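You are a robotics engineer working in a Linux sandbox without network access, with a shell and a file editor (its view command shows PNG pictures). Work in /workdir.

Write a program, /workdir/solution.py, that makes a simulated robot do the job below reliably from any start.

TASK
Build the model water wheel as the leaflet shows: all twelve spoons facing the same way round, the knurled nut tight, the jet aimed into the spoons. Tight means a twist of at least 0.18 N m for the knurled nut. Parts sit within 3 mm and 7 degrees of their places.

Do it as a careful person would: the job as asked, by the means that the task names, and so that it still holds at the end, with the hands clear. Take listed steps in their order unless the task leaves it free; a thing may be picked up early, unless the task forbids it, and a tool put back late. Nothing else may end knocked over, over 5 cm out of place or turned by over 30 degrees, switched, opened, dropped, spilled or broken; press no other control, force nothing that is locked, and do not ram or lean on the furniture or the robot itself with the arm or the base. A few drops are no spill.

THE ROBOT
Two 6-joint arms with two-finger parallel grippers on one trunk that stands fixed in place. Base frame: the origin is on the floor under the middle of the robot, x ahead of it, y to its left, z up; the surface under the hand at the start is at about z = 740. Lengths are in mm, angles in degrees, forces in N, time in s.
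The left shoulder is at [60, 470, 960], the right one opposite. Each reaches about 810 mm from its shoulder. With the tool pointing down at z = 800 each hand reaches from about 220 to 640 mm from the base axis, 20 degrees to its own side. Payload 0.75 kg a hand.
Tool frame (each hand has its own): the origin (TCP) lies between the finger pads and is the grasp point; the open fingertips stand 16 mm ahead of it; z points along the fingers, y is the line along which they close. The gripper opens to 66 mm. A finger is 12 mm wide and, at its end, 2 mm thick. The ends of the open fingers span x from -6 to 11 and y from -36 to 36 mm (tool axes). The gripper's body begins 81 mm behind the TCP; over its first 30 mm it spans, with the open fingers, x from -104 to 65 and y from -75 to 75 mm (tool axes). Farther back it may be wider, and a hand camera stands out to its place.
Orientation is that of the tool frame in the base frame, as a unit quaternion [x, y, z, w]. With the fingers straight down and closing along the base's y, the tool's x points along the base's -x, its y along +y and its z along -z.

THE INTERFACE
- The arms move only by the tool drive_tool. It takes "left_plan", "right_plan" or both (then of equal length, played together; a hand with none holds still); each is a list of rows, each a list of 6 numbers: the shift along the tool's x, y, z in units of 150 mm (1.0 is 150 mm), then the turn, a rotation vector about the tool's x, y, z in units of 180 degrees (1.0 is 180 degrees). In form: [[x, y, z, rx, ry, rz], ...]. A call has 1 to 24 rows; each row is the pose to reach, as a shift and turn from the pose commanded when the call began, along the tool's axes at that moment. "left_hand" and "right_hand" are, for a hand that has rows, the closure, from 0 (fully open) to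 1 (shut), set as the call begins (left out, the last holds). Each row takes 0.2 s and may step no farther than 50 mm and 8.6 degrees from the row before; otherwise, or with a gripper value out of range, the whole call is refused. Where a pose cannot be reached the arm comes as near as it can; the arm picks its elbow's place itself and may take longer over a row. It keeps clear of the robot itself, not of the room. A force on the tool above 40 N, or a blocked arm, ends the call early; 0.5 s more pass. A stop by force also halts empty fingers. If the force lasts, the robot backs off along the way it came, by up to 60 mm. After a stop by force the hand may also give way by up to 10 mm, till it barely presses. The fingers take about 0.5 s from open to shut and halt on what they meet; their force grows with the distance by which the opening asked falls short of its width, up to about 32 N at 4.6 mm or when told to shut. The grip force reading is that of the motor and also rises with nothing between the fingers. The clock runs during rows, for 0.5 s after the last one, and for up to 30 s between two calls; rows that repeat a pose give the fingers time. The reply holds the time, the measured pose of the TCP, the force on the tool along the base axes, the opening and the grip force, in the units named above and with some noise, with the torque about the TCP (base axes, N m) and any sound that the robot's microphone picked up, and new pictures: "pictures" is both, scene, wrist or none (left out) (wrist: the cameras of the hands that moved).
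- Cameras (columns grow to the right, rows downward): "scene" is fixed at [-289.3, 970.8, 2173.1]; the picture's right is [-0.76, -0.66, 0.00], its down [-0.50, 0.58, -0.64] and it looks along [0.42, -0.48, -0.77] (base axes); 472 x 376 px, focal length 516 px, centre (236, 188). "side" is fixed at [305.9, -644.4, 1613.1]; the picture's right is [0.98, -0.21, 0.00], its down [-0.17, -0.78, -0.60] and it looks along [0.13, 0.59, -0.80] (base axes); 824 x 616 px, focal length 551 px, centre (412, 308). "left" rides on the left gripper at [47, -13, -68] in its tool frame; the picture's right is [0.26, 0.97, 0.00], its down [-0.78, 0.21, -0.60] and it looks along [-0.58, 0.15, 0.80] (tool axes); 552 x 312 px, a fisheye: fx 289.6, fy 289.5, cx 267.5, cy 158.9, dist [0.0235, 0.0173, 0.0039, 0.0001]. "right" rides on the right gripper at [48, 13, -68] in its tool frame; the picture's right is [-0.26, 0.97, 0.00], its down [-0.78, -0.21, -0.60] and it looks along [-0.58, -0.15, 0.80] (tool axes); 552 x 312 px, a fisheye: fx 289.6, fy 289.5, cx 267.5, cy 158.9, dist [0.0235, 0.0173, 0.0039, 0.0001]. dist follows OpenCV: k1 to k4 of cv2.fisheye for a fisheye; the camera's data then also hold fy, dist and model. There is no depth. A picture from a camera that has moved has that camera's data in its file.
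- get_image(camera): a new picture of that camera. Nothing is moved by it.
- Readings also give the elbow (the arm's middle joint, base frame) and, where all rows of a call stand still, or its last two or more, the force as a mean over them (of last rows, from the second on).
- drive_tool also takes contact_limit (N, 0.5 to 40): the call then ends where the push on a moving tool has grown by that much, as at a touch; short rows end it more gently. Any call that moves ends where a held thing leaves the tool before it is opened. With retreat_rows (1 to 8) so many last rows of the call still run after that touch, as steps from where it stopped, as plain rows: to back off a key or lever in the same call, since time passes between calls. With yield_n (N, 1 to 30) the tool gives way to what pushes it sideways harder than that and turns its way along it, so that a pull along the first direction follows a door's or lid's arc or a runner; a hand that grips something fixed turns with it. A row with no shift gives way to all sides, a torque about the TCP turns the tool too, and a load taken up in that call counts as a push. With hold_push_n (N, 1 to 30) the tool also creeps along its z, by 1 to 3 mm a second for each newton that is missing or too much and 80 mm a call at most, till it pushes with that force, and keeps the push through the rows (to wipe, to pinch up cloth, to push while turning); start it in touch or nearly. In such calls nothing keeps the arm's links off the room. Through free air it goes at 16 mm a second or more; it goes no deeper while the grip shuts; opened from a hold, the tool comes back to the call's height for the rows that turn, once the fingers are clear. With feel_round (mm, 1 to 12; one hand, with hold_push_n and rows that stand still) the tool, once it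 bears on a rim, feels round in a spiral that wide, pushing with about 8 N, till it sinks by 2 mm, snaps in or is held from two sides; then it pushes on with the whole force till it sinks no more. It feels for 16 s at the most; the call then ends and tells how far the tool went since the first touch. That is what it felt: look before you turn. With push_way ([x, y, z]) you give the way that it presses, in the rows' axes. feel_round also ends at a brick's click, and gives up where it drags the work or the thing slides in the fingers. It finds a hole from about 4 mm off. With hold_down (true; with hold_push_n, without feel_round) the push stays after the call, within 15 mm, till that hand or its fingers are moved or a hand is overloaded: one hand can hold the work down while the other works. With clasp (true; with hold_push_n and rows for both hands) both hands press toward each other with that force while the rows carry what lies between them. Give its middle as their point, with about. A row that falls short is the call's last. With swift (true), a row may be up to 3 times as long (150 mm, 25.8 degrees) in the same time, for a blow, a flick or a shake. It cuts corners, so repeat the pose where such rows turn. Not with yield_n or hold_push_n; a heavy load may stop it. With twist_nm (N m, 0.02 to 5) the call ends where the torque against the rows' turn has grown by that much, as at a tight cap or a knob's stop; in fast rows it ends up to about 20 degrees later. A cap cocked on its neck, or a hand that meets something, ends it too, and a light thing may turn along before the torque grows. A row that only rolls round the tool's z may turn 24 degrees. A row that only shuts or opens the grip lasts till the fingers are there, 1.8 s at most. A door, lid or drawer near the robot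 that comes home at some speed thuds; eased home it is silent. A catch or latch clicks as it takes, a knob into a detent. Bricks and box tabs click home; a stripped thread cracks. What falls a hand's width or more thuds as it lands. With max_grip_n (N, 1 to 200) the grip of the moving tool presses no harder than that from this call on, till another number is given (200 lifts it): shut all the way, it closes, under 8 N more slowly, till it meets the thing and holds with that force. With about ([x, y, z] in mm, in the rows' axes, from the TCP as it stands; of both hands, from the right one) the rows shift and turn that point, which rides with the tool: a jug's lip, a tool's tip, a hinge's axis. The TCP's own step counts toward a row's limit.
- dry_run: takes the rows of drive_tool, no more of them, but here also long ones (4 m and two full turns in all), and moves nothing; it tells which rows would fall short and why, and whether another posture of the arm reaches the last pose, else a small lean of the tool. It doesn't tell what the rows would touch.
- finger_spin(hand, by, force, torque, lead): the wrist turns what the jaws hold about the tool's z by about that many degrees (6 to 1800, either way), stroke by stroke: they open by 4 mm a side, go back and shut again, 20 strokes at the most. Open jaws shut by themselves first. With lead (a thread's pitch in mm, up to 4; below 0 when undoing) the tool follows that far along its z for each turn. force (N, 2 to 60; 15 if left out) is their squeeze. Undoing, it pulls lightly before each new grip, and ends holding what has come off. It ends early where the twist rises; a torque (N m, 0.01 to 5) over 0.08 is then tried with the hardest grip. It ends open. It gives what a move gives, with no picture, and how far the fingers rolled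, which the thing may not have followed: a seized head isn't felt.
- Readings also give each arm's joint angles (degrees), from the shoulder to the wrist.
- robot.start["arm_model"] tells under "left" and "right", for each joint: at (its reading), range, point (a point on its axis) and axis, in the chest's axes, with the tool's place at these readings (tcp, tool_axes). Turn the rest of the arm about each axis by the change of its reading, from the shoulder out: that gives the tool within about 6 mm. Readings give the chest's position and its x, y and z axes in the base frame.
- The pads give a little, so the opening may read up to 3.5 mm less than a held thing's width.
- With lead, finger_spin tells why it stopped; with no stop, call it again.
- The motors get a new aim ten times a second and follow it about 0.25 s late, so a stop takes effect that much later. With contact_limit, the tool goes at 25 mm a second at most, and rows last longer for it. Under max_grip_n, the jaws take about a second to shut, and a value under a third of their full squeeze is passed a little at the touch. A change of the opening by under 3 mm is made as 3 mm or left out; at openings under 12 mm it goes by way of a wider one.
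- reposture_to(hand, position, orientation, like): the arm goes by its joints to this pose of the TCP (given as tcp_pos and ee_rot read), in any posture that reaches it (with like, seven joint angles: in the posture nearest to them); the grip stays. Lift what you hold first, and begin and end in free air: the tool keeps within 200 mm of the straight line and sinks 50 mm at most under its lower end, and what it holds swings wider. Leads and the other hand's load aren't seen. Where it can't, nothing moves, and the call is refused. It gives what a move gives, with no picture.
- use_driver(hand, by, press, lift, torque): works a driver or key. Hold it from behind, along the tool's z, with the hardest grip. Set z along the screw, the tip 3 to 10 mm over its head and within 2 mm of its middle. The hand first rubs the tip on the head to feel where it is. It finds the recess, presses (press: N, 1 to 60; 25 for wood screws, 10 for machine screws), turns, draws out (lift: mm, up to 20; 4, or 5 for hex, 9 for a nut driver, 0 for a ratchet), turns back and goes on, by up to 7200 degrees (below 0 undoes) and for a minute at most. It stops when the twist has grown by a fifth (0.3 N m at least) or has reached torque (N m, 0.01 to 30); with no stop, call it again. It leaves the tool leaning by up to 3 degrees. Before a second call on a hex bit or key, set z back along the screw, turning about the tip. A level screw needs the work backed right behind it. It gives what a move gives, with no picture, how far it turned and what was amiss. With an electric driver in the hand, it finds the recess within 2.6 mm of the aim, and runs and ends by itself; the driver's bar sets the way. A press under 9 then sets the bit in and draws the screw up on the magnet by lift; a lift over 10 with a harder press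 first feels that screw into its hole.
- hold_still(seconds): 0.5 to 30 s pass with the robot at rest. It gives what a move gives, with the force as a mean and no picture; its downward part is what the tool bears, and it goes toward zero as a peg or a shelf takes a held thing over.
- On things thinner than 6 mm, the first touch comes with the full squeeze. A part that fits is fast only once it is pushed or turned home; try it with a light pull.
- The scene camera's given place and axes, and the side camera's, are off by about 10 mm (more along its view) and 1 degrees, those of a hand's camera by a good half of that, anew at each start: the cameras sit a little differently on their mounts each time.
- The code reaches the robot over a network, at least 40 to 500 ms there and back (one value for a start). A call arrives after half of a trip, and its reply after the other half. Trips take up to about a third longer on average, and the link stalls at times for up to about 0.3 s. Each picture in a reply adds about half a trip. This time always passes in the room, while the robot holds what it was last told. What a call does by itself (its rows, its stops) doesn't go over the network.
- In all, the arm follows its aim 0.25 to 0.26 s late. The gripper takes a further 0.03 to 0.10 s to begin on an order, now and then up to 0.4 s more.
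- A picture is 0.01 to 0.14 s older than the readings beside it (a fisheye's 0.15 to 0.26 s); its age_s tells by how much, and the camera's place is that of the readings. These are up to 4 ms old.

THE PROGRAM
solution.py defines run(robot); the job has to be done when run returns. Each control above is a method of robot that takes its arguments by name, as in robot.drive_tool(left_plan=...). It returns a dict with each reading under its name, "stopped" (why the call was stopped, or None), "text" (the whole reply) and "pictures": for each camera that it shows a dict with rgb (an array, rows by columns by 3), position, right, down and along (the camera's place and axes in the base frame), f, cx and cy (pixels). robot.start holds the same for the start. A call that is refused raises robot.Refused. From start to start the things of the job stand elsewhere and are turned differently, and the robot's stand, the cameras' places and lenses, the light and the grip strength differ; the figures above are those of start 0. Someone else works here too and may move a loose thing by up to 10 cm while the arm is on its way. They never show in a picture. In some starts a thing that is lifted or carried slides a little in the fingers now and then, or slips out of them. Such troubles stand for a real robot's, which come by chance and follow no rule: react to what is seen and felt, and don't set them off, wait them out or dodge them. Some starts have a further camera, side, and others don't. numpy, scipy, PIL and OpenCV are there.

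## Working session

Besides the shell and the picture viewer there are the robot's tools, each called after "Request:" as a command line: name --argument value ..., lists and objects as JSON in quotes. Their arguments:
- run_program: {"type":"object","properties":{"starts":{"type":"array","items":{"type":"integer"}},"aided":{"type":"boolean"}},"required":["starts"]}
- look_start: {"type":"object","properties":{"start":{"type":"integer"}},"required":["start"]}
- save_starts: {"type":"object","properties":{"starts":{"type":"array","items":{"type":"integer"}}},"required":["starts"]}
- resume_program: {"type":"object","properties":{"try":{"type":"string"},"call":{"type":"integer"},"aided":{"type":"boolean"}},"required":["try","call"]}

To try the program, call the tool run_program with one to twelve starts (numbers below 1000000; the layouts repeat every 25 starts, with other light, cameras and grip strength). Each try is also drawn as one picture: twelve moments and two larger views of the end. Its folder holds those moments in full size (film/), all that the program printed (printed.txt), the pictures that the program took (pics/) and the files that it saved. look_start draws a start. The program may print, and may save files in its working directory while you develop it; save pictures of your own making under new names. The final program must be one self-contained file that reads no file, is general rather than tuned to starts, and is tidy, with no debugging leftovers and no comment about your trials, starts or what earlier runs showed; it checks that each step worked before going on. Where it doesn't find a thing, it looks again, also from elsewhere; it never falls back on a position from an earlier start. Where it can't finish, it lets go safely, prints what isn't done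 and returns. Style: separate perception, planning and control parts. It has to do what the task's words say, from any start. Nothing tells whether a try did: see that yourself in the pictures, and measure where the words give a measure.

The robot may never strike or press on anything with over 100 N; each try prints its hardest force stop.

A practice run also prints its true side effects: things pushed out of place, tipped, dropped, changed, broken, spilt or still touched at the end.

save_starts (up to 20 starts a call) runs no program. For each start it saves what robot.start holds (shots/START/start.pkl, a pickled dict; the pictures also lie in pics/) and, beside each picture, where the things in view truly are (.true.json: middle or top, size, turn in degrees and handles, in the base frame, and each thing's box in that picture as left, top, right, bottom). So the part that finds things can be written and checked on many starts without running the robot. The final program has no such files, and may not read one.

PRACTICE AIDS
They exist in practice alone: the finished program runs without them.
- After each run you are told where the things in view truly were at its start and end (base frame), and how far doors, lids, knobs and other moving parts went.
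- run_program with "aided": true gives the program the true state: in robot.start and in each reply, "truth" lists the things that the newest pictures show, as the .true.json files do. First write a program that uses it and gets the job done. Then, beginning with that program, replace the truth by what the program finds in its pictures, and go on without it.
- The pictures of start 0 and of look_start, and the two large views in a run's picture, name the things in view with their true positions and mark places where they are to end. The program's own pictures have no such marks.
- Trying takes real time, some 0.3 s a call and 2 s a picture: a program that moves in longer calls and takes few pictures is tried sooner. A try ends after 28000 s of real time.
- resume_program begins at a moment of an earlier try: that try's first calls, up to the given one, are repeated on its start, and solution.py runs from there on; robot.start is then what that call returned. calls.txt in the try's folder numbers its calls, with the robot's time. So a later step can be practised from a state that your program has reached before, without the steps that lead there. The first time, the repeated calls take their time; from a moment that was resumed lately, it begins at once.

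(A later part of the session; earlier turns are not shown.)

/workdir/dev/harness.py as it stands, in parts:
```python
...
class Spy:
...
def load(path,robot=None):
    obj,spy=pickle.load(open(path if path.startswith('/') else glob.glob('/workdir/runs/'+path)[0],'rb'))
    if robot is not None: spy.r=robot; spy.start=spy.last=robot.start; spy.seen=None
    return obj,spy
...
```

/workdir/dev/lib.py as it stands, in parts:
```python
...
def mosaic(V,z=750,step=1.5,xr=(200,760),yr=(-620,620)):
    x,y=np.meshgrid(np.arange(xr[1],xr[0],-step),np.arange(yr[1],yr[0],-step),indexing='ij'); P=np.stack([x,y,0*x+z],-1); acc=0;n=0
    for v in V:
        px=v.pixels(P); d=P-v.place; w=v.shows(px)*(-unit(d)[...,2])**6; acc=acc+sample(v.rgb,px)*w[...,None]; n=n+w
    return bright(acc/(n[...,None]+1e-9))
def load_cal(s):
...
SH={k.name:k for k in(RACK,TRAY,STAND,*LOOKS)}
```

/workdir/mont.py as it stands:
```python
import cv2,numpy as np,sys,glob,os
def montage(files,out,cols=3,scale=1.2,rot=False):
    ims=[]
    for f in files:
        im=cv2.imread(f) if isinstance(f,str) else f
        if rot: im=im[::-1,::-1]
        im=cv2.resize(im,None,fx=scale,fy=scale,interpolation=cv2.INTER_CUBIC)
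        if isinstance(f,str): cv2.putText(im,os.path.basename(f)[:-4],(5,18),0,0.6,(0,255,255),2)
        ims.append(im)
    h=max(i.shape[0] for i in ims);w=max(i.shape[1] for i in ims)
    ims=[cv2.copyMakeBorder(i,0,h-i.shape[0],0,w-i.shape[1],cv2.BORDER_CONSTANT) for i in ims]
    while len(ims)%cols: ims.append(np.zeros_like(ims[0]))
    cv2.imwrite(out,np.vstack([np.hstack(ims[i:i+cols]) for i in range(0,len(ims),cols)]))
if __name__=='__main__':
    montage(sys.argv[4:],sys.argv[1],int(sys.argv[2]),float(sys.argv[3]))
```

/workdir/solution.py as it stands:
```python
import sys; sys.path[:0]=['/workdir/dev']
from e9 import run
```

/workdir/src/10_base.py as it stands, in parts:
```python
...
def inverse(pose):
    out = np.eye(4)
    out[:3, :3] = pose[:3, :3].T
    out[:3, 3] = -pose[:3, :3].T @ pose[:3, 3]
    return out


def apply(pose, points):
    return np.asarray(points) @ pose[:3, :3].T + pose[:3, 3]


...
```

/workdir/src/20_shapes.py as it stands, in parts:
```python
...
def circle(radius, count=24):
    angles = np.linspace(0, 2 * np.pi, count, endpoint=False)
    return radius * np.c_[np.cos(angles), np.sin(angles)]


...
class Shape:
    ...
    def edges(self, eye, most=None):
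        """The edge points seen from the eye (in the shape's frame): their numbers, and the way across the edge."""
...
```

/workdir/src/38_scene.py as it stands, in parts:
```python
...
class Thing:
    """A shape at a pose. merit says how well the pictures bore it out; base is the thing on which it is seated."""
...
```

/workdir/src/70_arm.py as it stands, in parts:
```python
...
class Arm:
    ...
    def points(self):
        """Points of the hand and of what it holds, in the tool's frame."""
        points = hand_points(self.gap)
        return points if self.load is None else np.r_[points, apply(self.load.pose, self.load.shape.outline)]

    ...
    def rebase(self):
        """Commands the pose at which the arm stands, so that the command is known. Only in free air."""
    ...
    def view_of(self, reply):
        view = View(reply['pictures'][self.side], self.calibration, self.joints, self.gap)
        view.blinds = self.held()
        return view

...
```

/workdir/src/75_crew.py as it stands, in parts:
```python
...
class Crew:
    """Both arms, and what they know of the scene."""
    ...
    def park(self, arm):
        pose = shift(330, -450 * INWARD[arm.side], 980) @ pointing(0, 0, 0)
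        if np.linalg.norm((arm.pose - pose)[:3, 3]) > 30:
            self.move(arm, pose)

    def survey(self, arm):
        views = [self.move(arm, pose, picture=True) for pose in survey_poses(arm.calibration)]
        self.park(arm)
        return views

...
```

View /workdir/v/a.png

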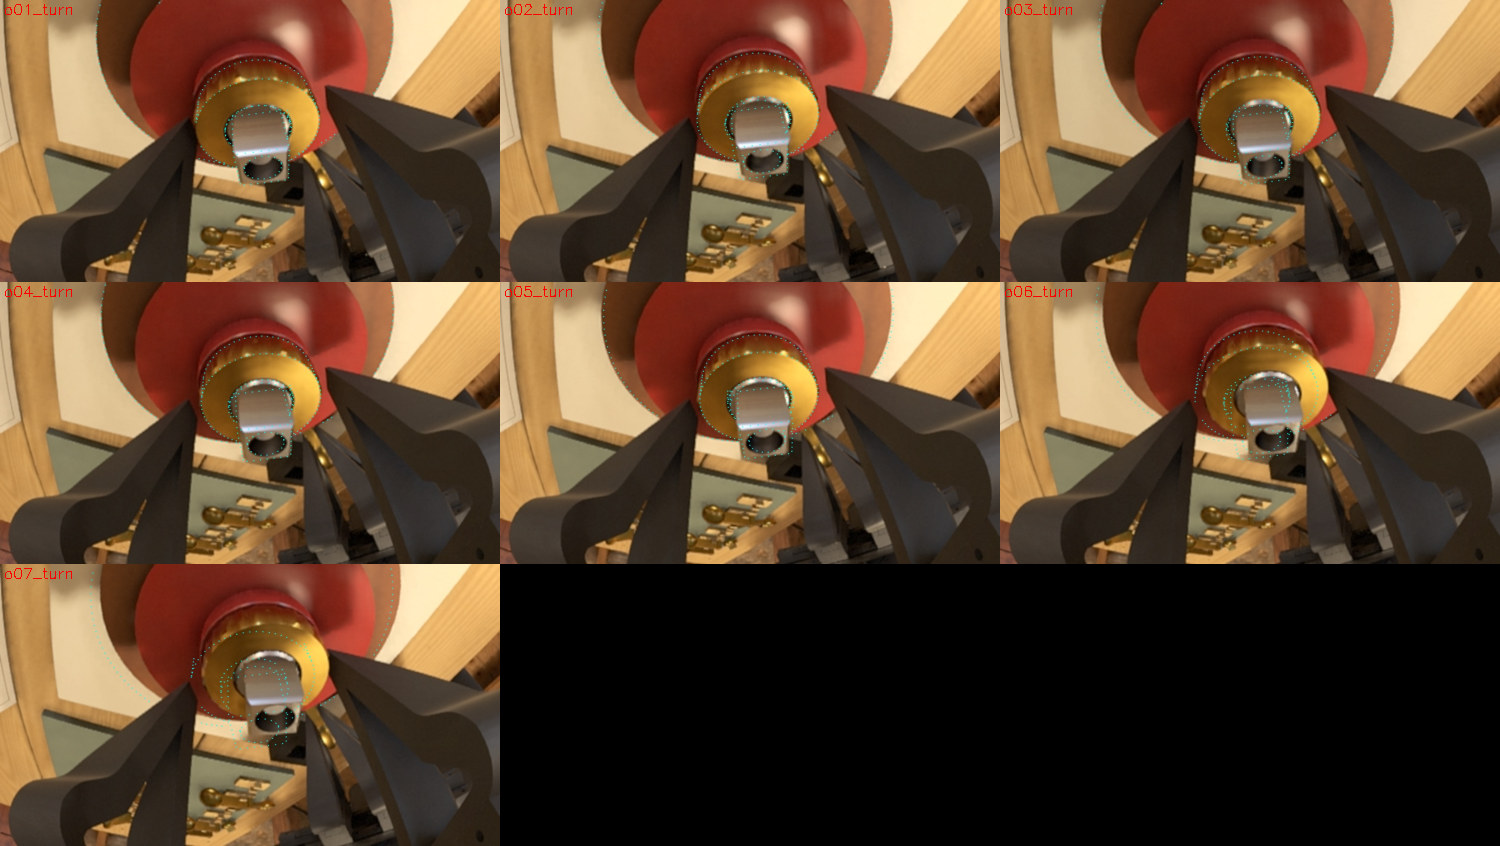

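```bash
cd /workdir
df -h /workdir | tail -1; du -sh runs; ls runs/020_start7/pics | head -4; ls runs/020_start7; head -3 runs/020_start7/calls.txt | cut -c1-200; cat dev/t9.py dev/t4.py dev/t8.py; free -m
```

```text
/dev/vda        252G  3.6G   78G   5% /
1.7G	runs
358_right.json
358_right.png
368_right.json
368_right.png
calls.txt
ck_turn0.pkl
ck_turn1.pkl
ck_turn2.pkl
ck_turn3.pkl
ck_turn4.pkl
ck_turn5.pkl
ck_turn6.pkl
film
film.png
follow.pkl
o01_turn.jpg
o02_turn.jpg
o03_turn.jpg
o04_turn.jpg
o05_turn.jpg
o06_turn.jpg
o07_turn.jpg
pics
printed.txt
solution.py
1 0.8 s reposture_to
2 1.6 s reposture_to
3 6.3 s drive_tool
from lib import *
def gdesc(shape,g):
    tip=apply(g.pose,PINCH); z=g.pose[:3,2]
    if shape is SPOON:
        face=abs(g.pose[1,1])>.7
        return f"{'F' if face else 'E'}{'-+'[int(z[2 if face else 1]>0)]}x{tip[0]:.0f}l{np.degrees(np.arcsin(z[0])):.0f}c{'rb'[int(g.pose[0,0]>0)]}"
    return f"w{g.width:.0f}l{angle_between(z,-UP):.0f}"
def wdesc(shape,w): return 'NONE' if w is None else f'{w.cost:.1f} '+' > '.join(h.side[0].upper()+':'+gdesc(shape,h.grip) for h in w.holds)
if __name__=='__main__':
  for sh in LOOKS:
    t=time.time(); print(sh.name,len(grips_of(sh)),f'{time.time()-t:.1f}s',end='; ')
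  print(len(swept_points(6,14)),len(PALM.points),len(PALM.outline),sum(map(shows_root,grips_of(SPOON))))
  for s in map(int,sys.argv[1:]):
    V,C,W,T=load_cal(s); K=[Thing(SH[n],p) for n,p in pickle.load(open(f'/workdir/v/things{s}.pkl','rb'))]
    sc=Scene(); sc.furnish(*K[:3]); sc.things+=K[3:]; P=Planner(sc,C); stand=K[2]; print('start',s,stand.place)
    for sh in (WASHER,HUB,SPOON,COVER,NUT,PULLEY,NOZZLE):
        for part in sc.all(sh):
            seat=seat_of(sh); goals=sc.all(seat.base)[0].pose@seat.poses; t=time.time()
            w=P.way_from_table(part,goals)
            print(f'  {sh.name} {part.centre.round()} {time.time()-t:.1f}s',wdesc(sh,w))
            if sh is SPOON: sc.things.remove(part)
            else: part.pose=goals[0]
from lib import *
for s in map(int,sys.argv[1:]):
    V,C,out=load_survey(s); t=time.time(); W=list(read_surveys(V)); t1=time.time()-t
    T={t['name']:t for o in out for t in o['truth']}
    sh=np.array([edge_share(best_views([v for v in V if v.calibration.side==sd],w.centre,6),w,W) for sd in C for w in W])
    pickle.dump(({k:(c.errors,c.wood) for k,c in C.items()},[w.pose for w in W]),open(f'/workdir/v/cal{s}.pkl','wb'))
    V,C,W,T=load_cal(s); sc=Scene(); sc.furnish(*W); line=f'{s}: {t1:.0f}s {sh} yaw {heading(W[2].pose[:2,0])-90-T["wheel stand"]["yaw"]:.1f}\n   '
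    for shape in LOOKS:
        t=time.time(); n=12 if shape is SPOON else 1
        f=find(V,shape,sc,sc.things,n); sc.things+=f
        line+=f' {shape.name}({time.time()-t:.0f}s) '+' '.join(f'{x.merit*100:.0f}' for x in f)
    off=W[2].place-T['wheel stand']['centre']; off[2]=0
    d=[min(np.linalg.norm(k.centre-off-t['centre']) for k in sc.all(SPOON)) for key,t in T.items() if 'spoon' in t['name']]
    print(line,np.round(sorted(d)[-3:],1),flush=True)
    pickle.dump([(k.shape.name,k.pose) for k in sc.things],open(f'/workdir/v/things{s}.pkl','wb'))
from lib import *
ims=[]
for s in map(int,sys.argv[1].split(',')):
    V,C,W,T=load_cal(s); K=[Thing(SH[n],p) for n,p in pickle.load(open(f'/workdir/v/things{s}.pkl','rb'))]
    step=1.0; xr=(200,800); yr=(-560,560)
    im=mosaic(V,752,step,xr,yr).copy()
    for t in K:
        if t.shape in LOOKS:
            ids,_=t.shape.edges(apply(inverse(t.pose),t.centre+2000*UP))
            for p in apply(t.pose,t.shape.points[ids]): cv2.circle(im,(int((yr[1]-p[1])/step),int((xr[1]-p[0])/step)),0,(255,255,0),-1)
    ims.append(im)
cv2.imwrite('/workdir/v/a.png',np.vstack(ims))
               total        used        free      shared  buff/cache   available
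Mem:            3984         340        3514          13         354        3644
Swap:              0           0           0
```

```bash
cd /workdir; cat dev/survey_run.py; cat > dev/survey_run.py <<'EOF'
from harness import *
def run(robot):
    spy=Spy(robot); crew=Crew(spy); out=[]; view_of=Arm.view_of
    def logged(arm,reply):
        out.append(dict(side=arm.side,picture=reply['pictures'][arm.side],joints=arm.joints,gap=arm.gap,truth=reply.get('truth',[]))); return view_of(arm,reply)
    Arm.view_of=logged
    for a in crew.arms.values(): a.rebase()
    crew.park(crew.arms[LEFT]); crew.survey(crew.arms[RIGHT]); crew.survey(crew.arms[LEFT])
    pickle.dump((out,{k:a.calibration.mount for k,a in crew.arms.items()}),open('survey.pkl','wb'))
EOF
sed -i 's/from e9/from survey_run/' solution.py
```

```text
from lib import *
class Spy:
    def __init__(s,r): s.r=r; s.start=r.start; s.truth={}; s.n=0; s.last=None
    def __getattr__(s,name):
        def f(**k):
            rep=getattr(s.r,name)(**k); s.n+=1; s.last=rep
            s.seen=rep.get('truth'); return rep
        return f
def run(robot):
    robot=Spy(robot); t0=time.time(); arms={s:Arm(robot,s) for s in(LEFT,RIGHT)}; scene=Scene(); out=[]
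    def go(arm,pose,picture=False):
        other=arms[LEFT if arm.side==RIGHT else RIGHT]; q=arm.calibration.joints(pose)
        v=arm.go_by(plan_route(scene,arm,q,other.things()),picture)
        if picture: out.append(dict(side=arm.side,picture=robot.last['pictures'][arm.side],joints=arm.joints,gap=arm.gap,goal=q,truth=robot.seen,trims=arm.trims.copy()))
    for a in arms.values(): a.rebase()
    park=lambda a: shift(330,-450*INWARD[a.side],980)@pointing(0,0,0)
    go(arms[LEFT],park(arms[LEFT]))
    for side in(RIGHT,LEFT):
        a=arms[side]
        for p in survey_poses(a.calibration): go(a,p,True)
        go(a,park(a))
    pickle.dump((out,{s:a.calibration.mount for s,a in arms.items()}),open('survey.pkl','wb'))
    print(robot.n,'calls',round(time.time()-t0),'s; keys',len(robot.get_image(camera='left')))
```

Request:
run_program --starts '[13,14,15,16,17,18,19,20,21,22,23,24]' --aided true

```text
start 13: the program ran to its end; ended at 148 s after 44 calls; force stops 0; side effects: none; picture: runs/021_start13/film.png
truly, at the start (base frame, mm): wheel stand middle [508.0, 14.0, 793.0], turned -95.0 degrees; brass spoon middle [345.0, 301.0, 748.0], turned -91.0 degrees; brass spoon middle [406.0, 444.0, 751.0], turned 141.0 degrees; brass spoon middle [389.0, 380.0, 764.0], turned 29.0 degrees; brass spoon middle [422.0, 290.0, 764.0], turned 0.0 degrees; brass spoon middle [422.0, 250.0, 764.0], turned 0.0 degrees; brass spoon middle [422.0, 210.0, 764.0], turned 0.0 degrees; brass spoon middle [489.0, 442.0, 753.0], turned -70.0 degrees; brass spoon middle [552.0, 370.0, 764.0], turned 0.0 degrees; brass spoon middle [552.0, 330.0, 764.0], turned 0.0 degrees; brass spoon middle [552.0, 290.0, 764.0], turned 0.0 degrees; brass spoon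 middle [600.0, 433.0, 753.0], turned 95.0 degrees; brass spoon middle [552.0, 210.0, 764.0], turned 0.0 degrees; thrust washer middle [358.0, -339.0, 754.0], turned 142.0 degrees; wooden hub middle [563.0, -252.0, 784.0], turned -90.0 degrees; cover plate middle [410.0, -235.0, 758.0], turned -90.0 degrees
truly, at the end (base frame, mm): wheel stand middle [508.0, 14.0, 793.0], turned -95.0 degrees; brass spoon middle [345.0, 301.0, 748.0], turned -91.0 degrees; brass spoon middle [406.0, 444.0, 751.0], turned 141.0 degrees; brass spoon middle [389.0, 380.0, 764.0], turned 29.0 degrees; brass spoon middle [422.0, 290.0, 764.0], turned 0.0 degrees; brass spoon middle [422.0, 250.0, 764.0], turned 0.0 degrees; brass spoon middle [422.0, 210.0, 764.0], turned 0.0 degrees; brass spoon middle [489.0, 442.0, 753.0], turned -70.0 degrees; brass spoon middle [552.0, 370.0, 764.0], turned 0.0 degrees; brass spoon middle [552.0, 330.0, 764.0], turned 0.0 degrees; brass spoon middle [552.0, 290.0, 764.0], turned 0.0 degrees; brass spoon middle [600.0, 433.0, 753.0], turned 95.0 degrees; brass spoon middle [552.0, 210.0, 764.0], turned 0.0 degrees; thrust washer middle [358.0, -339.0, 754.0], turned 142.0 degrees; wooden hub middle [563.0, -252.0, 784.0], turned -90.0 degrees; cover plate middle [410.0, -235.0, 758.0], turned -90.0 degrees

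start 14: the program ran to its end; ended at 162 s after 44 calls; force stops 0; side effects: none; picture: runs/021_start14/film.png
truly, at the start (base frame, mm): wheel stand middle [468.0, -23.0, 793.0], turned -89.0 degrees; brass spoon middle [576.0, 393.0, 752.0], turned 123.0 degrees; brass spoon middle [317.0, 393.0, 752.0], turned 162.0 degrees; brass spoon middle [292.0, 310.0, 746.0], turned 92.0 degrees; brass spoon middle [296.0, 123.0, 756.0], turned -110.0 degrees; brass spoon middle [372.0, 200.0, 764.0], turned 0.0 degrees; brass spoon middle [372.0, 160.0, 764.0], turned 0.0 degrees; brass spoon middle [436.0, 340.0, 756.0], turned -62.0 degrees; brass spoon middle [476.0, 424.0, 745.0], turned -54.0 degrees; brass spoon middle [502.0, 280.0, 764.0], turned 0.0 degrees; brass spoon middle [391.0, 311.0, 756.0], turned -87.0 degrees; brass spoon middle [418.0, 222.0, 756.0], turned 96.0 degrees; brass spoon middle [502.0, 160.0, 764.0], turned 0.0 degrees; thrust washer middle [296.0, -458.0, 752.0], turned -173.0 degrees; wooden hub middle [508.0, -278.0, 784.0], turned -88.0 degrees; cover plate middle [355.0, -266.0, 758.0], turned -88.0 degrees
truly, at the end (base frame, mm): wheel stand middle [468.0, -23.0, 793.0], turned -89.0 degrees; brass spoon middle [576.0, 393.0, 752.0], turned 123.0 degrees; brass spoon middle [317.0, 393.0, 752.0], turned 162.0 degrees; brass spoon middle [292.0, 310.0, 746.0], turned 92.0 degrees; brass spoon middle [296.0, 123.0, 756.0], turned -110.0 degrees; brass spoon middle [372.0, 200.0, 764.0], turned 0.0 degrees; brass spoon middle [372.0, 160.0, 764.0], turned 0.0 degrees; brass spoon middle [436.0, 340.0, 756.0], turned -62.0 degrees; brass spoon middle [476.0, 424.0, 745.0], turned -54.0 degrees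; brass spoon middle [502.0, 280.0, 764.0], turned 0.0 degrees; brass spoon middle [391.0, 311.0, 756.0], turned -87.0 degrees; brass spoon middle [418.0, 222.0, 756.0], turned 96.0 degrees; brass spoon middle [502.0, 160.0, 764.0], turned 0.0 degrees; thrust washer middle [296.0, -458.0, 752.0], turned -173.0 degrees; wooden hub middle [508.0, -278.0, 784.0], turned -88.0 degrees; cover plate middle [355.0, -266.0, 758.0], turned -88.0 degrees

start 15: the program ran to its end; ended at 159 s after 44 calls; force stops 0; side effects: none; picture: runs/021_start15/film.png
truly, at the start (base frame, mm): wheel stand middle [473.0, -45.0, 793.0], turned -91.0 degrees; brass spoon middle [372.0, 360.0, 764.0], turned 0.0 degrees; brass spoon middle [372.0, 320.0, 764.0], turned 0.0 degrees; brass spoon middle [453.0, 407.0, 745.0], turned -173.0 degrees; brass spoon middle [302.0, 217.0, 754.0], turned -101.0 degrees; brass spoon middle [372.0, 200.0, 764.0], turned 0.0 degrees; brass spoon middle [372.0, 160.0, 764.0], turned 0.0 degrees; brass spoon middle [425.0, 266.0, 756.0], turned -60.0 degrees; brass spoon middle [508.0, 288.0, 759.0], turned 156.0 degrees; brass spoon middle [531.0, 423.0, 745.0], turned 39.0 degrees; brass spoon middle [502.0, 240.0, 764.0], turned 0.0 degrees; brass spoon middle [502.0, 200.0, 764.0], turned 0.0 degrees; brass spoon middle [418.0, 109.0, 746.0], turned -164.0 degrees; thrust washer middle [517.0, -494.0, 744.0], turned 176.0 degrees; wooden hub middle [520.0, -295.0, 784.0], turned -90.0 degrees; cover plate middle [367.0, -278.0, 758.0], turned -90.0 degrees
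truly, at the end (base frame, mm): wheel stand middle [473.0, -45.0, 793.0], turned -91.0 degrees; brass spoon middle [372.0, 360.0, 764.0], turned 0.0 degrees; brass spoon middle [372.0, 320.0, 764.0], turned 0.0 degrees; brass spoon middle [453.0, 407.0, 745.0], turned -173.0 degrees; brass spoon middle [302.0, 217.0, 754.0], turned -101.0 degrees; brass spoon middle [372.0, 200.0, 764.0], turned 0.0 degrees; brass spoon middle [372.0, 160.0, 764.0], turned 0.0 degrees; brass spoon middle [425.0, 266.0, 756.0], turned -60.0 degrees; brass spoon middle [508.0, 288.0, 759.0], turned 156.0 degrees; brass spoon middle [531.0, 423.0, 745.0], turned 39.0 degrees; brass spoon middle [502.0, 240.0, 764.0], turned 0.0 degrees; brass spoon middle [502.0, 200.0, 764.0], turned 0.0 degrees; brass spoon middle [418.0, 109.0, 746.0], turned -164.0 degrees; thrust washer middle [517.0, -494.0, 744.0], turned 176.0 degrees; wooden hub middle [520.0, -295.0, 784.0], turned -90.0 degrees; cover plate middle [367.0, -278.0, 758.0], turned -90.0 degrees

start 16: the program ran to its end; ended at 153 s after 44 calls; force stops 0; side effects: none; picture: runs/021_start16/film.png
truly, at the start (base frame, mm): wheel stand middle [473.0, -74.0, 793.0], turned -179.0 degrees; brass spoon middle [324.0, 433.0, 746.0], turned -95.0 degrees; brass spoon middle [391.0, 429.0, 746.0], turned 49.0 degrees; brass spoon middle [415.0, 250.0, 756.0], turned 88.0 degrees; brass spoon middle [340.0, 212.0, 761.0], turned -168.0 degrees; brass spoon middle [412.0, 113.0, 746.0], turned -169.0 degrees; brass spoon middle [294.0, 409.0, 746.0], turned -98.0 degrees; brass spoon middle [512.0, 394.0, 757.0], turned 111.0 degrees; brass spoon middle [545.0, 383.0, 753.0], turned 91.0 degrees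; brass spoon middle [502.0, 280.0, 764.0], turned 0.0 degrees; brass spoon middle [502.0, 240.0, 764.0], turned 0.0 degrees; brass spoon middle [502.0, 200.0, 764.0], turned 0.0 degrees; brass spoon middle [316.0, 136.0, 753.0], turned -88.0 degrees; thrust washer middle [374.0, -408.0, 754.0], turned 0.0 degrees; wooden hub middle [518.0, -304.0, 784.0], turned -91.0 degrees; cover plate middle [365.0, -285.0, 758.0], turned -91.0 degrees
truly, at the end (base frame, mm): wheel stand middle [473.0, -74.0, 793.0], turned -179.0 degrees; brass spoon middle [324.0, 433.0, 746.0], turned -95.0 degrees; brass spoon middle [391.0, 429.0, 746.0], turned 49.0 degrees; brass spoon middle [415.0, 250.0, 756.0], turned 88.0 degrees; brass spoon middle [340.0, 212.0, 761.0], turned -168.0 degrees; brass spoon middle [412.0, 113.0, 746.0], turned -169.0 degrees; brass spoon middle [294.0, 409.0, 746.0], turned -98.0 degrees; brass spoon middle [512.0, 394.0, 757.0], turned 111.0 degrees; brass spoon middle [545.0, 383.0, 753.0], turned 91.0 degrees; brass spoon middle [502.0, 280.0, 764.0], turned 0.0 degrees; brass spoon middle [502.0, 240.0, 764.0], turned 0.0 degrees; brass spoon middle [502.0, 200.0, 764.0], turned 0.0 degrees; brass spoon middle [316.0, 136.0, 753.0], turned -88.0 degrees; thrust washer middle [374.0, -408.0, 754.0], turned 0.0 degrees; wooden hub middle [518.0, -304.0, 784.0], turned -91.0 degrees; cover plate middle [365.0, -285.0, 758.0], turned -91.0 degrees

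start 17: the program ran to its end; ended at 144 s after 44 calls; force stops 0; side effects: none; picture: runs/021_start17/film.png
truly, at the start (base frame, mm): wheel stand middle [465.0, 10.0, 793.0], turned -90.0 degrees; brass spoon middle [289.0, 438.0, 745.0], turned -86.0 degrees; brass spoon middle [315.0, 361.0, 756.0], turned 96.0 degrees; brass spoon middle [376.0, 420.0, 758.0], turned 142.0 degrees; brass spoon middle [382.0, 330.0, 759.0], turned 49.0 degrees; brass spoon middle [372.0, 250.0, 764.0], turned 0.0 degrees; brass spoon middle [299.0, 187.0, 749.0], turned -80.0 degrees; brass spoon middle [465.0, 453.0, 746.0], turned 2.0 degrees; brass spoon middle [597.0, 438.0, 753.0], turned -19.0 degrees; brass spoon middle [502.0, 330.0, 764.0], turned 0.0 degrees; brass spoon middle [502.0, 290.0, 764.0], turned 0.0 degrees; brass spoon middle [403.0, 213.0, 761.0], turned 167.0 degrees; brass spoon middle [502.0, 210.0, 764.0], turned 0.0 degrees; thrust washer middle [322.0, -374.0, 754.0], turned -144.0 degrees; wooden hub middle [509.0, -231.0, 784.0], turned -92.0 degrees; cover plate middle [357.0, -209.0, 758.0], turned -92.0 degrees
truly, at the end (base frame, mm): wheel stand middle [465.0, 10.0, 793.0], turned -90.0 degrees; brass spoon middle [289.0, 438.0, 745.0], turned -86.0 degrees; brass spoon middle [315.0, 361.0, 756.0], turned 96.0 degrees; brass spoon middle [376.0, 420.0, 758.0], turned 142.0 degrees; brass spoon middle [382.0, 330.0, 759.0], turned 49.0 degrees; brass spoon middle [372.0, 250.0, 764.0], turned 0.0 degrees; brass spoon middle [299.0, 187.0, 749.0], turned -80.0 degrees; brass spoon middle [465.0, 453.0, 746.0], turned 2.0 degrees; brass spoon middle [597.0, 438.0, 753.0], turned -19.0 degrees; brass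 spoon middle [502.0, 330.0, 764.0], turned 0.0 degrees; brass spoon middle [502.0, 290.0, 764.0], turned 0.0 degrees; brass spoon middle [403.0, 213.0, 761.0], turned 167.0 degrees; brass spoon middle [502.0, 210.0, 764.0], turned 0.0 degrees; thrust washer middle [322.0, -374.0, 754.0], turned -144.0 degrees; wooden hub middle [509.0, -231.0, 784.0], turned -92.0 degrees; cover plate middle [357.0, -209.0, 758.0], turned -92.0 degrees

start 18: the program ran to its end; ended at 146 s after 44 calls; force stops 0; side effects: none; picture: runs/021_start18/film.png
truly, at the start (base frame, mm): wheel stand middle [515.0, -6.0, 793.0], turned -89.0 degrees; brass spoon middle [340.0, 307.0, 745.0], turned -90.0 degrees; brass spoon middle [422.0, 370.0, 764.0], turned 0.0 degrees; brass spoon middle [405.0, 487.0, 746.0], turned 47.0 degrees; brass spoon middle [422.0, 290.0, 764.0], turned 0.0 degrees; brass spoon middle [422.0, 250.0, 764.0], turned 0.0 degrees; brass spoon middle [422.0, 210.0, 764.0], turned 0.0 degrees; brass spoon middle [587.0, 408.0, 756.0], turned 163.0 degrees; brass spoon middle [341.0, 453.0, 746.0], turned -95.0 degrees; brass spoon middle [498.0, 338.0, 756.0], turned -88.0 degrees; brass spoon middle [489.0, 439.0, 753.0], turned 113.0 degrees; brass spoon middle [552.0, 250.0, 764.0], turned 0.0 degrees; brass spoon middle [552.0, 210.0, 764.0], turned 0.0 degrees; thrust washer middle [367.0, -388.0, 754.0], turned -16.0 degrees; wooden hub middle [570.0, -245.0, 784.0], turned -90.0 degrees; cover plate middle [417.0, -228.0, 758.0], turned -90.0 degrees
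truly, at the end (base frame, mm): wheel stand middle [515.0, -6.0, 793.0], turned -89.0 degrees; brass spoon middle [340.0, 307.0, 745.0], turned -90.0 degrees; brass spoon middle [422.0, 370.0, 764.0], turned 0.0 degrees; brass spoon middle [405.0, 487.0, 746.0], turned 47.0 degrees; brass spoon middle [422.0, 290.0, 764.0], turned 0.0 degrees; brass spoon middle [422.0, 250.0, 764.0], turned 0.0 degrees; brass spoon middle [422.0, 210.0, 764.0], turned 0.0 degrees; brass spoon middle [587.0, 408.0, 756.0], turned 163.0 degrees; brass spoon middle [341.0, 453.0, 746.0], turned -95.0 degrees; brass spoon middle [498.0, 338.0, 756.0], turned -88.0 degrees; brass spoon middle [489.0, 439.0, 753.0], turned 113.0 degrees; brass spoon middle [552.0, 250.0, 764.0], turned 0.0 degrees; brass spoon middle [552.0, 210.0, 764.0], turned 0.0 degrees; thrust washer middle [367.0, -388.0, 754.0], turned -16.0 degrees; wooden hub middle [570.0, -245.0, 784.0], turned -90.0 degrees; cover plate middle [417.0, -228.0, 758.0], turned -90.0 degrees

start 19: the program ran to its end; ended at 143 s after 43 calls; force stops 0; side effects: none; picture: runs/021_start19/film.png
truly, at the start (base frame, mm): wheel stand middle [506.0, -36.0, 793.0], turned -81.0 degrees; brass spoon middle [558.0, 440.0, 746.0], turned -6.0 degrees; brass spoon middle [422.0, 320.0, 764.0], turned 0.0 degrees; brass spoon middle [480.0, 273.0, 756.0], turned -24.0 degrees; brass spoon middle [347.0, 200.0, 750.0], turned -90.0 degrees; brass spoon middle [466.0, 422.0, 746.0], turned 42.0 degrees; brass spoon middle [388.0, 400.0, 752.0], turned -170.0 degrees; brass spoon middle [472.0, 206.0, 756.0], turned -143.0 degrees; brass spoon middle [552.0, 320.0, 764.0], turned 0.0 degrees; brass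 spoon middle [617.0, 394.0, 752.0], turned 85.0 degrees; brass spoon middle [343.0, 304.0, 746.0], turned 95.0 degrees; brass spoon middle [552.0, 200.0, 764.0], turned 0.0 degrees; brass spoon middle [552.0, 160.0, 764.0], turned 0.0 degrees; thrust washer middle [341.0, -490.0, 744.0], turned -3.0 degrees; wooden hub middle [570.0, -295.0, 784.0], turned -90.0 degrees; cover plate middle [417.0, -278.0, 758.0], turned -90.0 degrees
truly, at the end (base frame, mm): wheel stand middle [506.0, -36.0, 793.0], turned -81.0 degrees; brass spoon middle [558.0, 440.0, 746.0], turned -6.0 degrees; brass spoon middle [422.0, 320.0, 764.0], turned 0.0 degrees; brass spoon middle [480.0, 273.0, 756.0], turned -24.0 degrees; brass spoon middle [347.0, 200.0, 750.0], turned -90.0 degrees; brass spoon middle [466.0, 422.0, 746.0], turned 42.0 degrees; brass spoon middle [388.0, 400.0, 752.0], turned -170.0 degrees; brass spoon middle [472.0, 206.0, 756.0], turned -143.0 degrees; brass spoon middle [552.0, 320.0, 764.0], turned 0.0 degrees; brass spoon middle [617.0, 394.0, 752.0], turned 85.0 degrees; brass spoon middle [343.0, 304.0, 746.0], turned 95.0 degrees; brass spoon middle [552.0, 200.0, 764.0], turned 0.0 degrees; brass spoon middle [552.0, 160.0, 764.0], turned 0.0 degrees; thrust washer middle [341.0, -490.0, 744.0], turned -3.0 degrees; wooden hub middle [570.0, -295.0, 784.0], turned -90.0 degrees; cover plate middle [417.0, -278.0, 758.0], turned -90.0 degrees

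start 20: the program ran to its end; ended at 152 s after 44 calls; force stops 0; side effects: none; picture: runs/021_start20/film.png
truly, at the start (base frame, mm): wheel stand middle [460.0, 0.0, 793.0], turned -93.0 degrees; brass spoon middle [346.0, 471.0, 746.0], turned -144.0 degrees; brass spoon middle [405.0, 475.0, 746.0], turned 48.0 degrees; brass spoon middle [391.0, 388.0, 756.0], turned 70.0 degrees; brass spoon middle [394.0, 301.0, 761.0], turned 173.0 degrees; brass spoon middle [372.0, 250.0, 764.0], turned 0.0 degrees; brass spoon middle [285.0, 263.0, 745.0], turned -94.0 degrees; brass spoon middle [403.0, 187.0, 753.0], turned -91.0 degrees; brass spoon middle [299.0, 358.0, 752.0], turned -121.0 degrees; brass spoon middle [502.0, 330.0, 764.0], turned 0.0 degrees; brass spoon middle [502.0, 290.0, 764.0], turned 0.0 degrees; brass spoon middle [481.0, 458.0, 751.0], turned 92.0 degrees; brass spoon middle [502.0, 210.0, 764.0], turned 0.0 degrees; thrust washer middle [381.0, -353.0, 754.0], turned 2.0 degrees; wooden hub middle [518.0, -240.0, 784.0], turned -90.0 degrees; cover plate middle [365.0, -223.0, 758.0], turned -90.0 degrees
truly, at the end (base frame, mm): wheel stand middle [460.0, 0.0, 793.0], turned -93.0 degrees; brass spoon middle [346.0, 471.0, 746.0], turned -144.0 degrees; brass spoon middle [405.0, 475.0, 746.0], turned 48.0 degrees; brass spoon middle [391.0, 388.0, 756.0], turned 70.0 degrees; brass spoon middle [394.0, 301.0, 761.0], turned 173.0 degrees; brass spoon middle [372.0, 250.0, 764.0], turned 0.0 degrees; brass spoon middle [285.0, 263.0, 745.0], turned -94.0 degrees; brass spoon middle [403.0, 187.0, 753.0], turned -91.0 degrees; brass spoon middle [299.0, 358.0, 752.0], turned -121.0 degrees; brass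 spoon middle [502.0, 330.0, 764.0], turned 0.0 degrees; brass spoon middle [502.0, 290.0, 764.0], turned 0.0 degrees; brass spoon middle [481.0, 458.0, 751.0], turned 92.0 degrees; brass spoon middle [502.0, 210.0, 764.0], turned 0.0 degrees; thrust washer middle [381.0, -353.0, 754.0], turned 2.0 degrees; wooden hub middle [518.0, -240.0, 784.0], turned -90.0 degrees; cover plate middle [365.0, -223.0, 758.0], turned -90.0 degrees

start 21: the program ran to its end; ended at 150 s after 44 calls; force stops 0; side effects: none; picture: runs/021_start21/film.png
truly, at the start (base frame, mm): wheel stand middle [491.0, -81.0, 793.0], turned -89.0 degrees; brass spoon middle [359.0, 387.0, 746.0], turned 65.0 degrees; brass spoon middle [391.0, 285.0, 758.0], turned 176.0 degrees; brass spoon middle [372.0, 230.0, 764.0], turned 0.0 degrees; brass spoon middle [372.0, 190.0, 764.0], turned 0.0 degrees; brass spoon middle [372.0, 150.0, 764.0], turned 0.0 degrees; brass spoon middle [322.0, 66.0, 746.0], turned -175.0 degrees; brass spoon middle [594.0, 360.0, 746.0], turned -163.0 degrees; brass spoon middle [502.0, 270.0, 764.0], turned 0.0 degrees; brass spoon middle [502.0, 230.0, 764.0], turned 0.0 degrees; brass spoon middle [299.0, 352.0, 748.0], turned 81.0 degrees; brass spoon middle [289.0, 151.0, 746.0], turned 101.0 degrees; brass spoon middle [417.0, 113.0, 756.0], turned 87.0 degrees; thrust washer middle [411.0, -525.0, 752.0], turned -23.0 degrees; wooden hub middle [520.0, -345.0, 784.0], turned -90.0 degrees; cover plate middle [367.0, -328.0, 758.0], turned -90.0 degrees
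truly, at the end (base frame, mm): wheel stand middle [491.0, -81.0, 793.0], turned -89.0 degrees; brass spoon middle [359.0, 387.0, 746.0], turned 65.0 degrees; brass spoon middle [391.0, 285.0, 758.0], turned 176.0 degrees; brass spoon middle [372.0, 230.0, 764.0], turned 0.0 degrees; brass spoon middle [372.0, 190.0, 764.0], turned 0.0 degrees; brass spoon middle [372.0, 150.0, 764.0], turned 0.0 degrees; brass spoon middle [322.0, 66.0, 746.0], turned -175.0 degrees; brass spoon middle [594.0, 360.0, 746.0], turned -163.0 degrees; brass spoon middle [502.0, 270.0, 764.0], turned 0.0 degrees; brass spoon middle [502.0, 230.0, 764.0], turned 0.0 degrees; brass spoon middle [299.0, 352.0, 748.0], turned 81.0 degrees; brass spoon middle [289.0, 151.0, 746.0], turned 101.0 degrees; brass spoon middle [417.0, 113.0, 756.0], turned 87.0 degrees; thrust washer middle [411.0, -525.0, 752.0], turned -23.0 degrees; wooden hub middle [520.0, -345.0, 784.0], turned -90.0 degrees; cover plate middle [367.0, -328.0, 758.0], turned -90.0 degrees

start 22: the program ran to its end; ended at 156 s after 43 calls; force stops 0; side effects: none; picture: runs/021_start22/film.png
truly, at the start (base frame, mm): wheel stand middle [523.0, -116.0, 793.0], turned 180.0 degrees; brass spoon middle [634.0, 352.0, 746.0], turned 6.0 degrees; brass spoon middle [422.0, 270.0, 764.0], turned 0.0 degrees; brass spoon middle [310.0, 203.0, 746.0], turned 112.0 degrees; brass spoon middle [422.0, 190.0, 764.0], turned 0.0 degrees; brass spoon middle [422.0, 150.0, 764.0], turned 0.0 degrees; brass spoon middle [511.0, 101.0, 759.0], turned -79.0 degrees; brass spoon middle [541.0, 356.0, 746.0], turned -7.0 degrees; brass spoon middle [552.0, 270.0, 764.0], turned 0.0 degrees; brass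 spoon middle [552.0, 230.0, 764.0], turned 0.0 degrees; brass spoon middle [555.0, 101.0, 764.0], turned -62.0 degrees; brass spoon middle [368.0, 380.0, 746.0], turned -82.0 degrees; brass spoon middle [430.0, 351.0, 751.0], turned 100.0 degrees; thrust washer middle [359.0, -422.0, 754.0], turned 146.0 degrees; wooden hub middle [570.0, -345.0, 784.0], turned -90.0 degrees; cover plate middle [417.0, -328.0, 758.0], turned -90.0 degrees
truly, at the end (base frame, mm): wheel stand middle [523.0, -116.0, 793.0], turned 180.0 degrees; brass spoon middle [634.0, 352.0, 746.0], turned 6.0 degrees; brass spoon middle [422.0, 270.0, 764.0], turned 0.0 degrees; brass spoon middle [310.0, 203.0, 746.0], turned 112.0 degrees; brass spoon middle [422.0, 190.0, 764.0], turned 0.0 degrees; brass spoon middle [422.0, 150.0, 764.0], turned 0.0 degrees; brass spoon middle [511.0, 101.0, 759.0], turned -79.0 degrees; brass spoon middle [541.0, 356.0, 746.0], turned -7.0 degrees; brass spoon middle [552.0, 270.0, 764.0], turned 0.0 degrees; brass spoon middle [552.0, 230.0, 764.0], turned 0.0 degrees; brass spoon middle [555.0, 101.0, 764.0], turned -62.0 degrees; brass spoon middle [368.0, 380.0, 746.0], turned -82.0 degrees; brass spoon middle [430.0, 351.0, 751.0], turned 100.0 degrees; thrust washer middle [359.0, -422.0, 754.0], turned 146.0 degrees; wooden hub middle [570.0, -345.0, 784.0], turned -90.0 degrees; cover plate middle [417.0, -328.0, 758.0], turned -90.0 degrees

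start 23: the program ran to its end; ended at 143 s after 44 calls; force stops 0; side effects: none; picture: runs/021_start23/film.png
truly, at the start (base frame, mm): wheel stand middle [413.0, -4.0, 793.0], turned 4.0 degrees; brass spoon middle [348.0, 460.0, 746.0], turned -16.0 degrees; brass spoon middle [321.0, 370.0, 764.0], turned 0.0 degrees; brass spoon middle [500.0, 456.0, 745.0], turned 179.0 degrees; brass spoon middle [322.0, 290.0, 764.0], turned 0.0 degrees; brass spoon middle [322.0, 250.0, 764.0], turned 0.0 degrees; brass spoon middle [322.0, 210.0, 764.0], turned 0.0 degrees; brass spoon middle [231.0, 443.0, 745.0], turned -68.0 degrees; brass spoon middle [446.0, 249.0, 764.0], turned -5.0 degrees; brass spoon middle [270.0, 253.0, 756.0], turned -86.0 degrees; brass spoon middle [412.0, 319.0, 760.0], turned -14.0 degrees; brass spoon middle [252.0, 457.0, 751.0], turned 98.0 degrees; brass spoon middle [393.0, 389.0, 756.0], turned 98.0 degrees; thrust washer middle [357.0, -428.0, 751.0], turned -67.0 degrees; wooden hub middle [470.0, -245.0, 784.0], turned -90.0 degrees; cover plate middle [317.0, -228.0, 758.0], turned -90.0 degrees
truly, at the end (base frame, mm): wheel stand middle [413.0, -4.0, 793.0], turned 4.0 degrees; brass spoon middle [348.0, 460.0, 746.0], turned -16.0 degrees; brass spoon middle [321.0, 370.0, 764.0], turned 0.0 degrees; brass spoon middle [500.0, 456.0, 745.0], turned 179.0 degrees; brass spoon middle [322.0, 290.0, 764.0], turned 0.0 degrees; brass spoon middle [322.0, 250.0, 764.0], turned 0.0 degrees; brass spoon middle [322.0, 210.0, 764.0], turned 0.0 degrees; brass spoon middle [231.0, 443.0, 745.0], turned -68.0 degrees; brass spoon middle [446.0, 249.0, 764.0], turned -5.0 degrees; brass spoon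 middle [270.0, 253.0, 756.0], turned -86.0 degrees; brass spoon middle [412.0, 319.0, 760.0], turned -14.0 degrees; brass spoon middle [252.0, 457.0, 751.0], turned 98.0 degrees; brass spoon middle [393.0, 389.0, 756.0], turned 98.0 degrees; thrust washer middle [357.0, -428.0, 751.0], turned -67.0 degrees; wooden hub middle [470.0, -245.0, 784.0], turned -90.0 degrees; cover plate middle [317.0, -228.0, 758.0], turned -90.0 degrees

start 24: the program ran to its end; ended at 161 s after 44 calls; force stops 0; side effects: none; picture: runs/021_start24/film.png
truly, at the start (base frame, mm): wheel stand middle [410.0, 19.0, 793.0], turned -96.0 degrees; brass spoon middle [247.0, 323.0, 750.0], turned -88.0 degrees; brass spoon middle [385.0, 481.0, 746.0], turned 33.0 degrees; brass spoon middle [384.0, 371.0, 756.0], turned -84.0 degrees; brass spoon middle [249.0, 478.0, 746.0], turned 30.0 degrees; brass spoon middle [322.0, 250.0, 764.0], turned 0.0 degrees; brass spoon middle [322.0, 210.0, 764.0], turned 0.0 degrees; brass spoon middle [514.0, 448.0, 751.0], turned 119.0 degrees; brass spoon middle [452.0, 370.0, 764.0], turned 0.0 degrees; brass spoon middle [244.0, 209.0, 750.0], turned -81.0 degrees; brass spoon middle [443.0, 316.0, 764.0], turned -152.0 degrees; brass spoon middle [452.0, 250.0, 764.0], turned 0.0 degrees; brass spoon middle [452.0, 210.0, 764.0], turned 0.0 degrees; thrust washer middle [341.0, -394.0, 754.0], turned 82.0 degrees; wooden hub middle [470.0, -245.0, 784.0], turned -90.0 degrees; cover plate middle [317.0, -228.0, 758.0], turned -90.0 degrees
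truly, at the end (base frame, mm): wheel stand middle [410.0, 19.0, 793.0], turned -96.0 degrees; brass spoon middle [247.0, 323.0, 750.0], turned -88.0 degrees; brass spoon middle [385.0, 481.0, 746.0], turned 33.0 degrees; brass spoon middle [384.0, 371.0, 756.0], turned -84.0 degrees; brass spoon middle [249.0, 478.0, 746.0], turned 30.0 degrees; brass spoon middle [322.0, 250.0, 764.0], turned 0.0 degrees; brass spoon middle [322.0, 210.0, 764.0], turned 0.0 degrees; brass spoon middle [514.0, 448.0, 751.0], turned 119.0 degrees; brass spoon middle [452.0, 370.0, 764.0], turned 0.0 degrees; brass spoon middle [244.0, 209.0, 750.0], turned -81.0 degrees; brass spoon middle [443.0, 316.0, 764.0], turned -152.0 degrees; brass spoon middle [452.0, 250.0, 764.0], turned 0.0 degrees; brass spoon middle [452.0, 210.0, 764.0], turned 0.0 degrees; thrust washer middle [341.0, -394.0, 754.0], turned 82.0 degrees; wooden hub middle [470.0, -245.0, 784.0], turned -90.0 degrees; cover plate middle [317.0, -228.0, 758.0], turned -90.0 degrees
```

```bash
cd /workdir/dev; export OMP_NUM_THREADS=1 OPENBLAS_NUM_THREADS=1; (python3 t4.py 13 14 15 16 17 18 > /tmp/t4a.txt 2>&1 &) ; python3 t4.py 19 20 21 22 23 24 > /tmp/t4b.txt 2>&1; sleep 20; cat /tmp/t4a.txt /tmp/t4b.txt
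```

```text
13: 8s [0.61 0.   0.76 0.45 0.74 0.65] yaw 0.2
    hub(3s) 88 cover(1s) 111 washer(2s) 97 nozzle(14s) 93 pulley(5s) 83 spoon(29s) 95 92 89 89 89 87 86 86 81 81 74 nut(2s) 98 [ 2.8  9.  40.4]
14: 8s [0.67 0.47 0.76 0.44 0.76 0.6 ] yaw -0.4
    hub(2s) 95 cover(1s) 110 washer(2s) 110 nozzle(13s) 88 pulley(4s) 82 spoon(18s) 99 98 98 98 96 94 94 94 93 93 89 88 nut(2s) 116 [2.4 3.  3.6]
15: 9s [0.65 0.58 0.66 0.52 0.8  0.54] yaw -0.0
    hub(2s) 98 cover(1s) 114 washer(2s) 113 nozzle(17s) 98 pulley(5s) 82 spoon(19s) 95 93 92 91 90 90 90 85 85 79 77 72 nut(2s) 101 [ 3.4  4.7 40.1]
16: 9s [0.63 0.   0.73 0.52 0.72 0.59] yaw -0.5
    hub(3s) 95 cover(1s) 112 washer(2s) 102 nozzle(18s) 86 pulley(5s) 93 spoon(16s) 95 93 91 90 88 86 86 84 83 83 82 79 nut(2s) 98 [5.9 6.4 6.9]
17: 8s [0.66 0.73 0.78 0.47 0.71 0.67] yaw 0.4
    hub(2s) 97 cover(1s) 108 washer(2s) 104 nozzle(24s) 85 pulley(5s) 88 spoon(19s) 98 94 91 91 91 90 90 90 90 85 83 82 nut(2s) 107 [3.4 3.6 4.2]
18: 8s [0.67 0.77 0.72 0.   0.61 0.72] yaw 0.2
    hub(3s) 94 cover(1s) 113 washer(1s) 109 nozzle(12s) 97 pulley(5s) 92 spoon(18s) 96 96 95 95 95 92 92 92 91 90 82 76 nut(2s) 113 [3.3 4.1 7.4]
19: 9s [0.66 0.   0.75 0.65 0.76 0.67] yaw 0.0
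    hub(3s) 99 cover(1s) 117 washer(2s) 111 nozzle(14s) 99 pulley(4s) 100 spoon(16s) 99 98 96 95 95 94 94 92 90 85 82 77 nut(2s) 110 [2.2 3.  5.3]
20: 9s [0.69 0.76 0.79 0.58 0.8  0.61] yaw 0.2
    hub(2s) 94 cover(1s) 113 washer(1s) 109 nozzle(12s) 98 pulley(6s) 98 spoon(21s) 99 98 98 96 96 95 94 94 93 93 92 80 nut(2s) 102 [1.5 1.6 4.6]
21: 9s [0.67 0.59 0.72 0.52 0.82 0.68] yaw 0.2
    hub(2s) 98 cover(1s) 116 washer(1s) 104 nozzle(12s) 100 pulley(5s) 88 spoon(19s) 94 94 93 92 92 92 91 90 89 88 87 84 nut(2s) 100 [2.7 4.  8.4]
22: 9s [0.69 0.   0.69 0.62 0.77 0.77] yaw -359.9
    hub(2s) 98 cover(1s) 121 washer(2s) 101 nozzle(18s) 105 pulley(5s) 82 spoon(24s) 98 93 92 92 89 89 88 88 87 86 85 82 nut(2s) 112 [3.1 3.3 4. ]
23: 9s [0.61 0.47 0.67 0.48 0.75 0.49] yaw -0.1
    hub(3s) 100 cover(1s) 98 washer(1s) 120 nozzle(15s) 81 pulley(5s) 93 spoon(18s) 100 92 90 89 89 87 84 84 83 82 82 81 nut(2s) 112 [5.5 5.5 6.6]
24: 8s [0.71 0.72 0.78 0.43 0.81 0.7 ] yaw 0.2
    hub(2s) 98 cover(1s) 113 washer(1s) 104 nozzle(11s) 93 pulley(5s) 95 spoon(19s) 98 97 96 95 95 95 93 89 88 85 73 71 nut(2s) 108 [2.8 7.4 7.9]
```

```bash
cd /workdir/dev; export OMP_NUM_THREADS=1 OPENBLAS_NUM_THREADS=1; cat > t8.py <<'EOF'
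from lib import *
ims=[]; side=sys.argv[2]
for s in map(int,sys.argv[1].split(',')):
    V,C,W,T=load_cal(s); K=[Thing(SH[n],p) for n,p in pickle.load(open(f'/workdir/v/things{s}.pkl','rb'))]
    step=0.9; c=W[side=='r'].place; xr=(c[0]-220,c[0]+220); yr=(c[1]-230,c[1]+230)
    im=mosaic(V,757,step,xr,yr).copy()
    for t in K:
        if t.shape in LOOKS:
            ids,_=t.shape.edges(apply(inverse(t.pose),t.centre+2000*UP))
            for p in apply(t.pose,t.shape.points[ids]): cv2.circle(im,(int((yr[1]-p[1])/step),int((xr[1]-p[0])/step)),0,(255,255,0),-1)
    cv2.putText(im,str(s),(3,14),0,.5,(0,0,255),1); ims.append(im[:488,:510])
ims+=[0*ims[0]]*(-len(ims)%3)
cv2.imwrite('/workdir/v/a.png',np.vstack([np.hstack(ims[k:k+3]) for k in range(0,len(ims),3)]))
EOF
python3 t8.py 13,15,24,6,7,12 l
```

```text
(no output)
```

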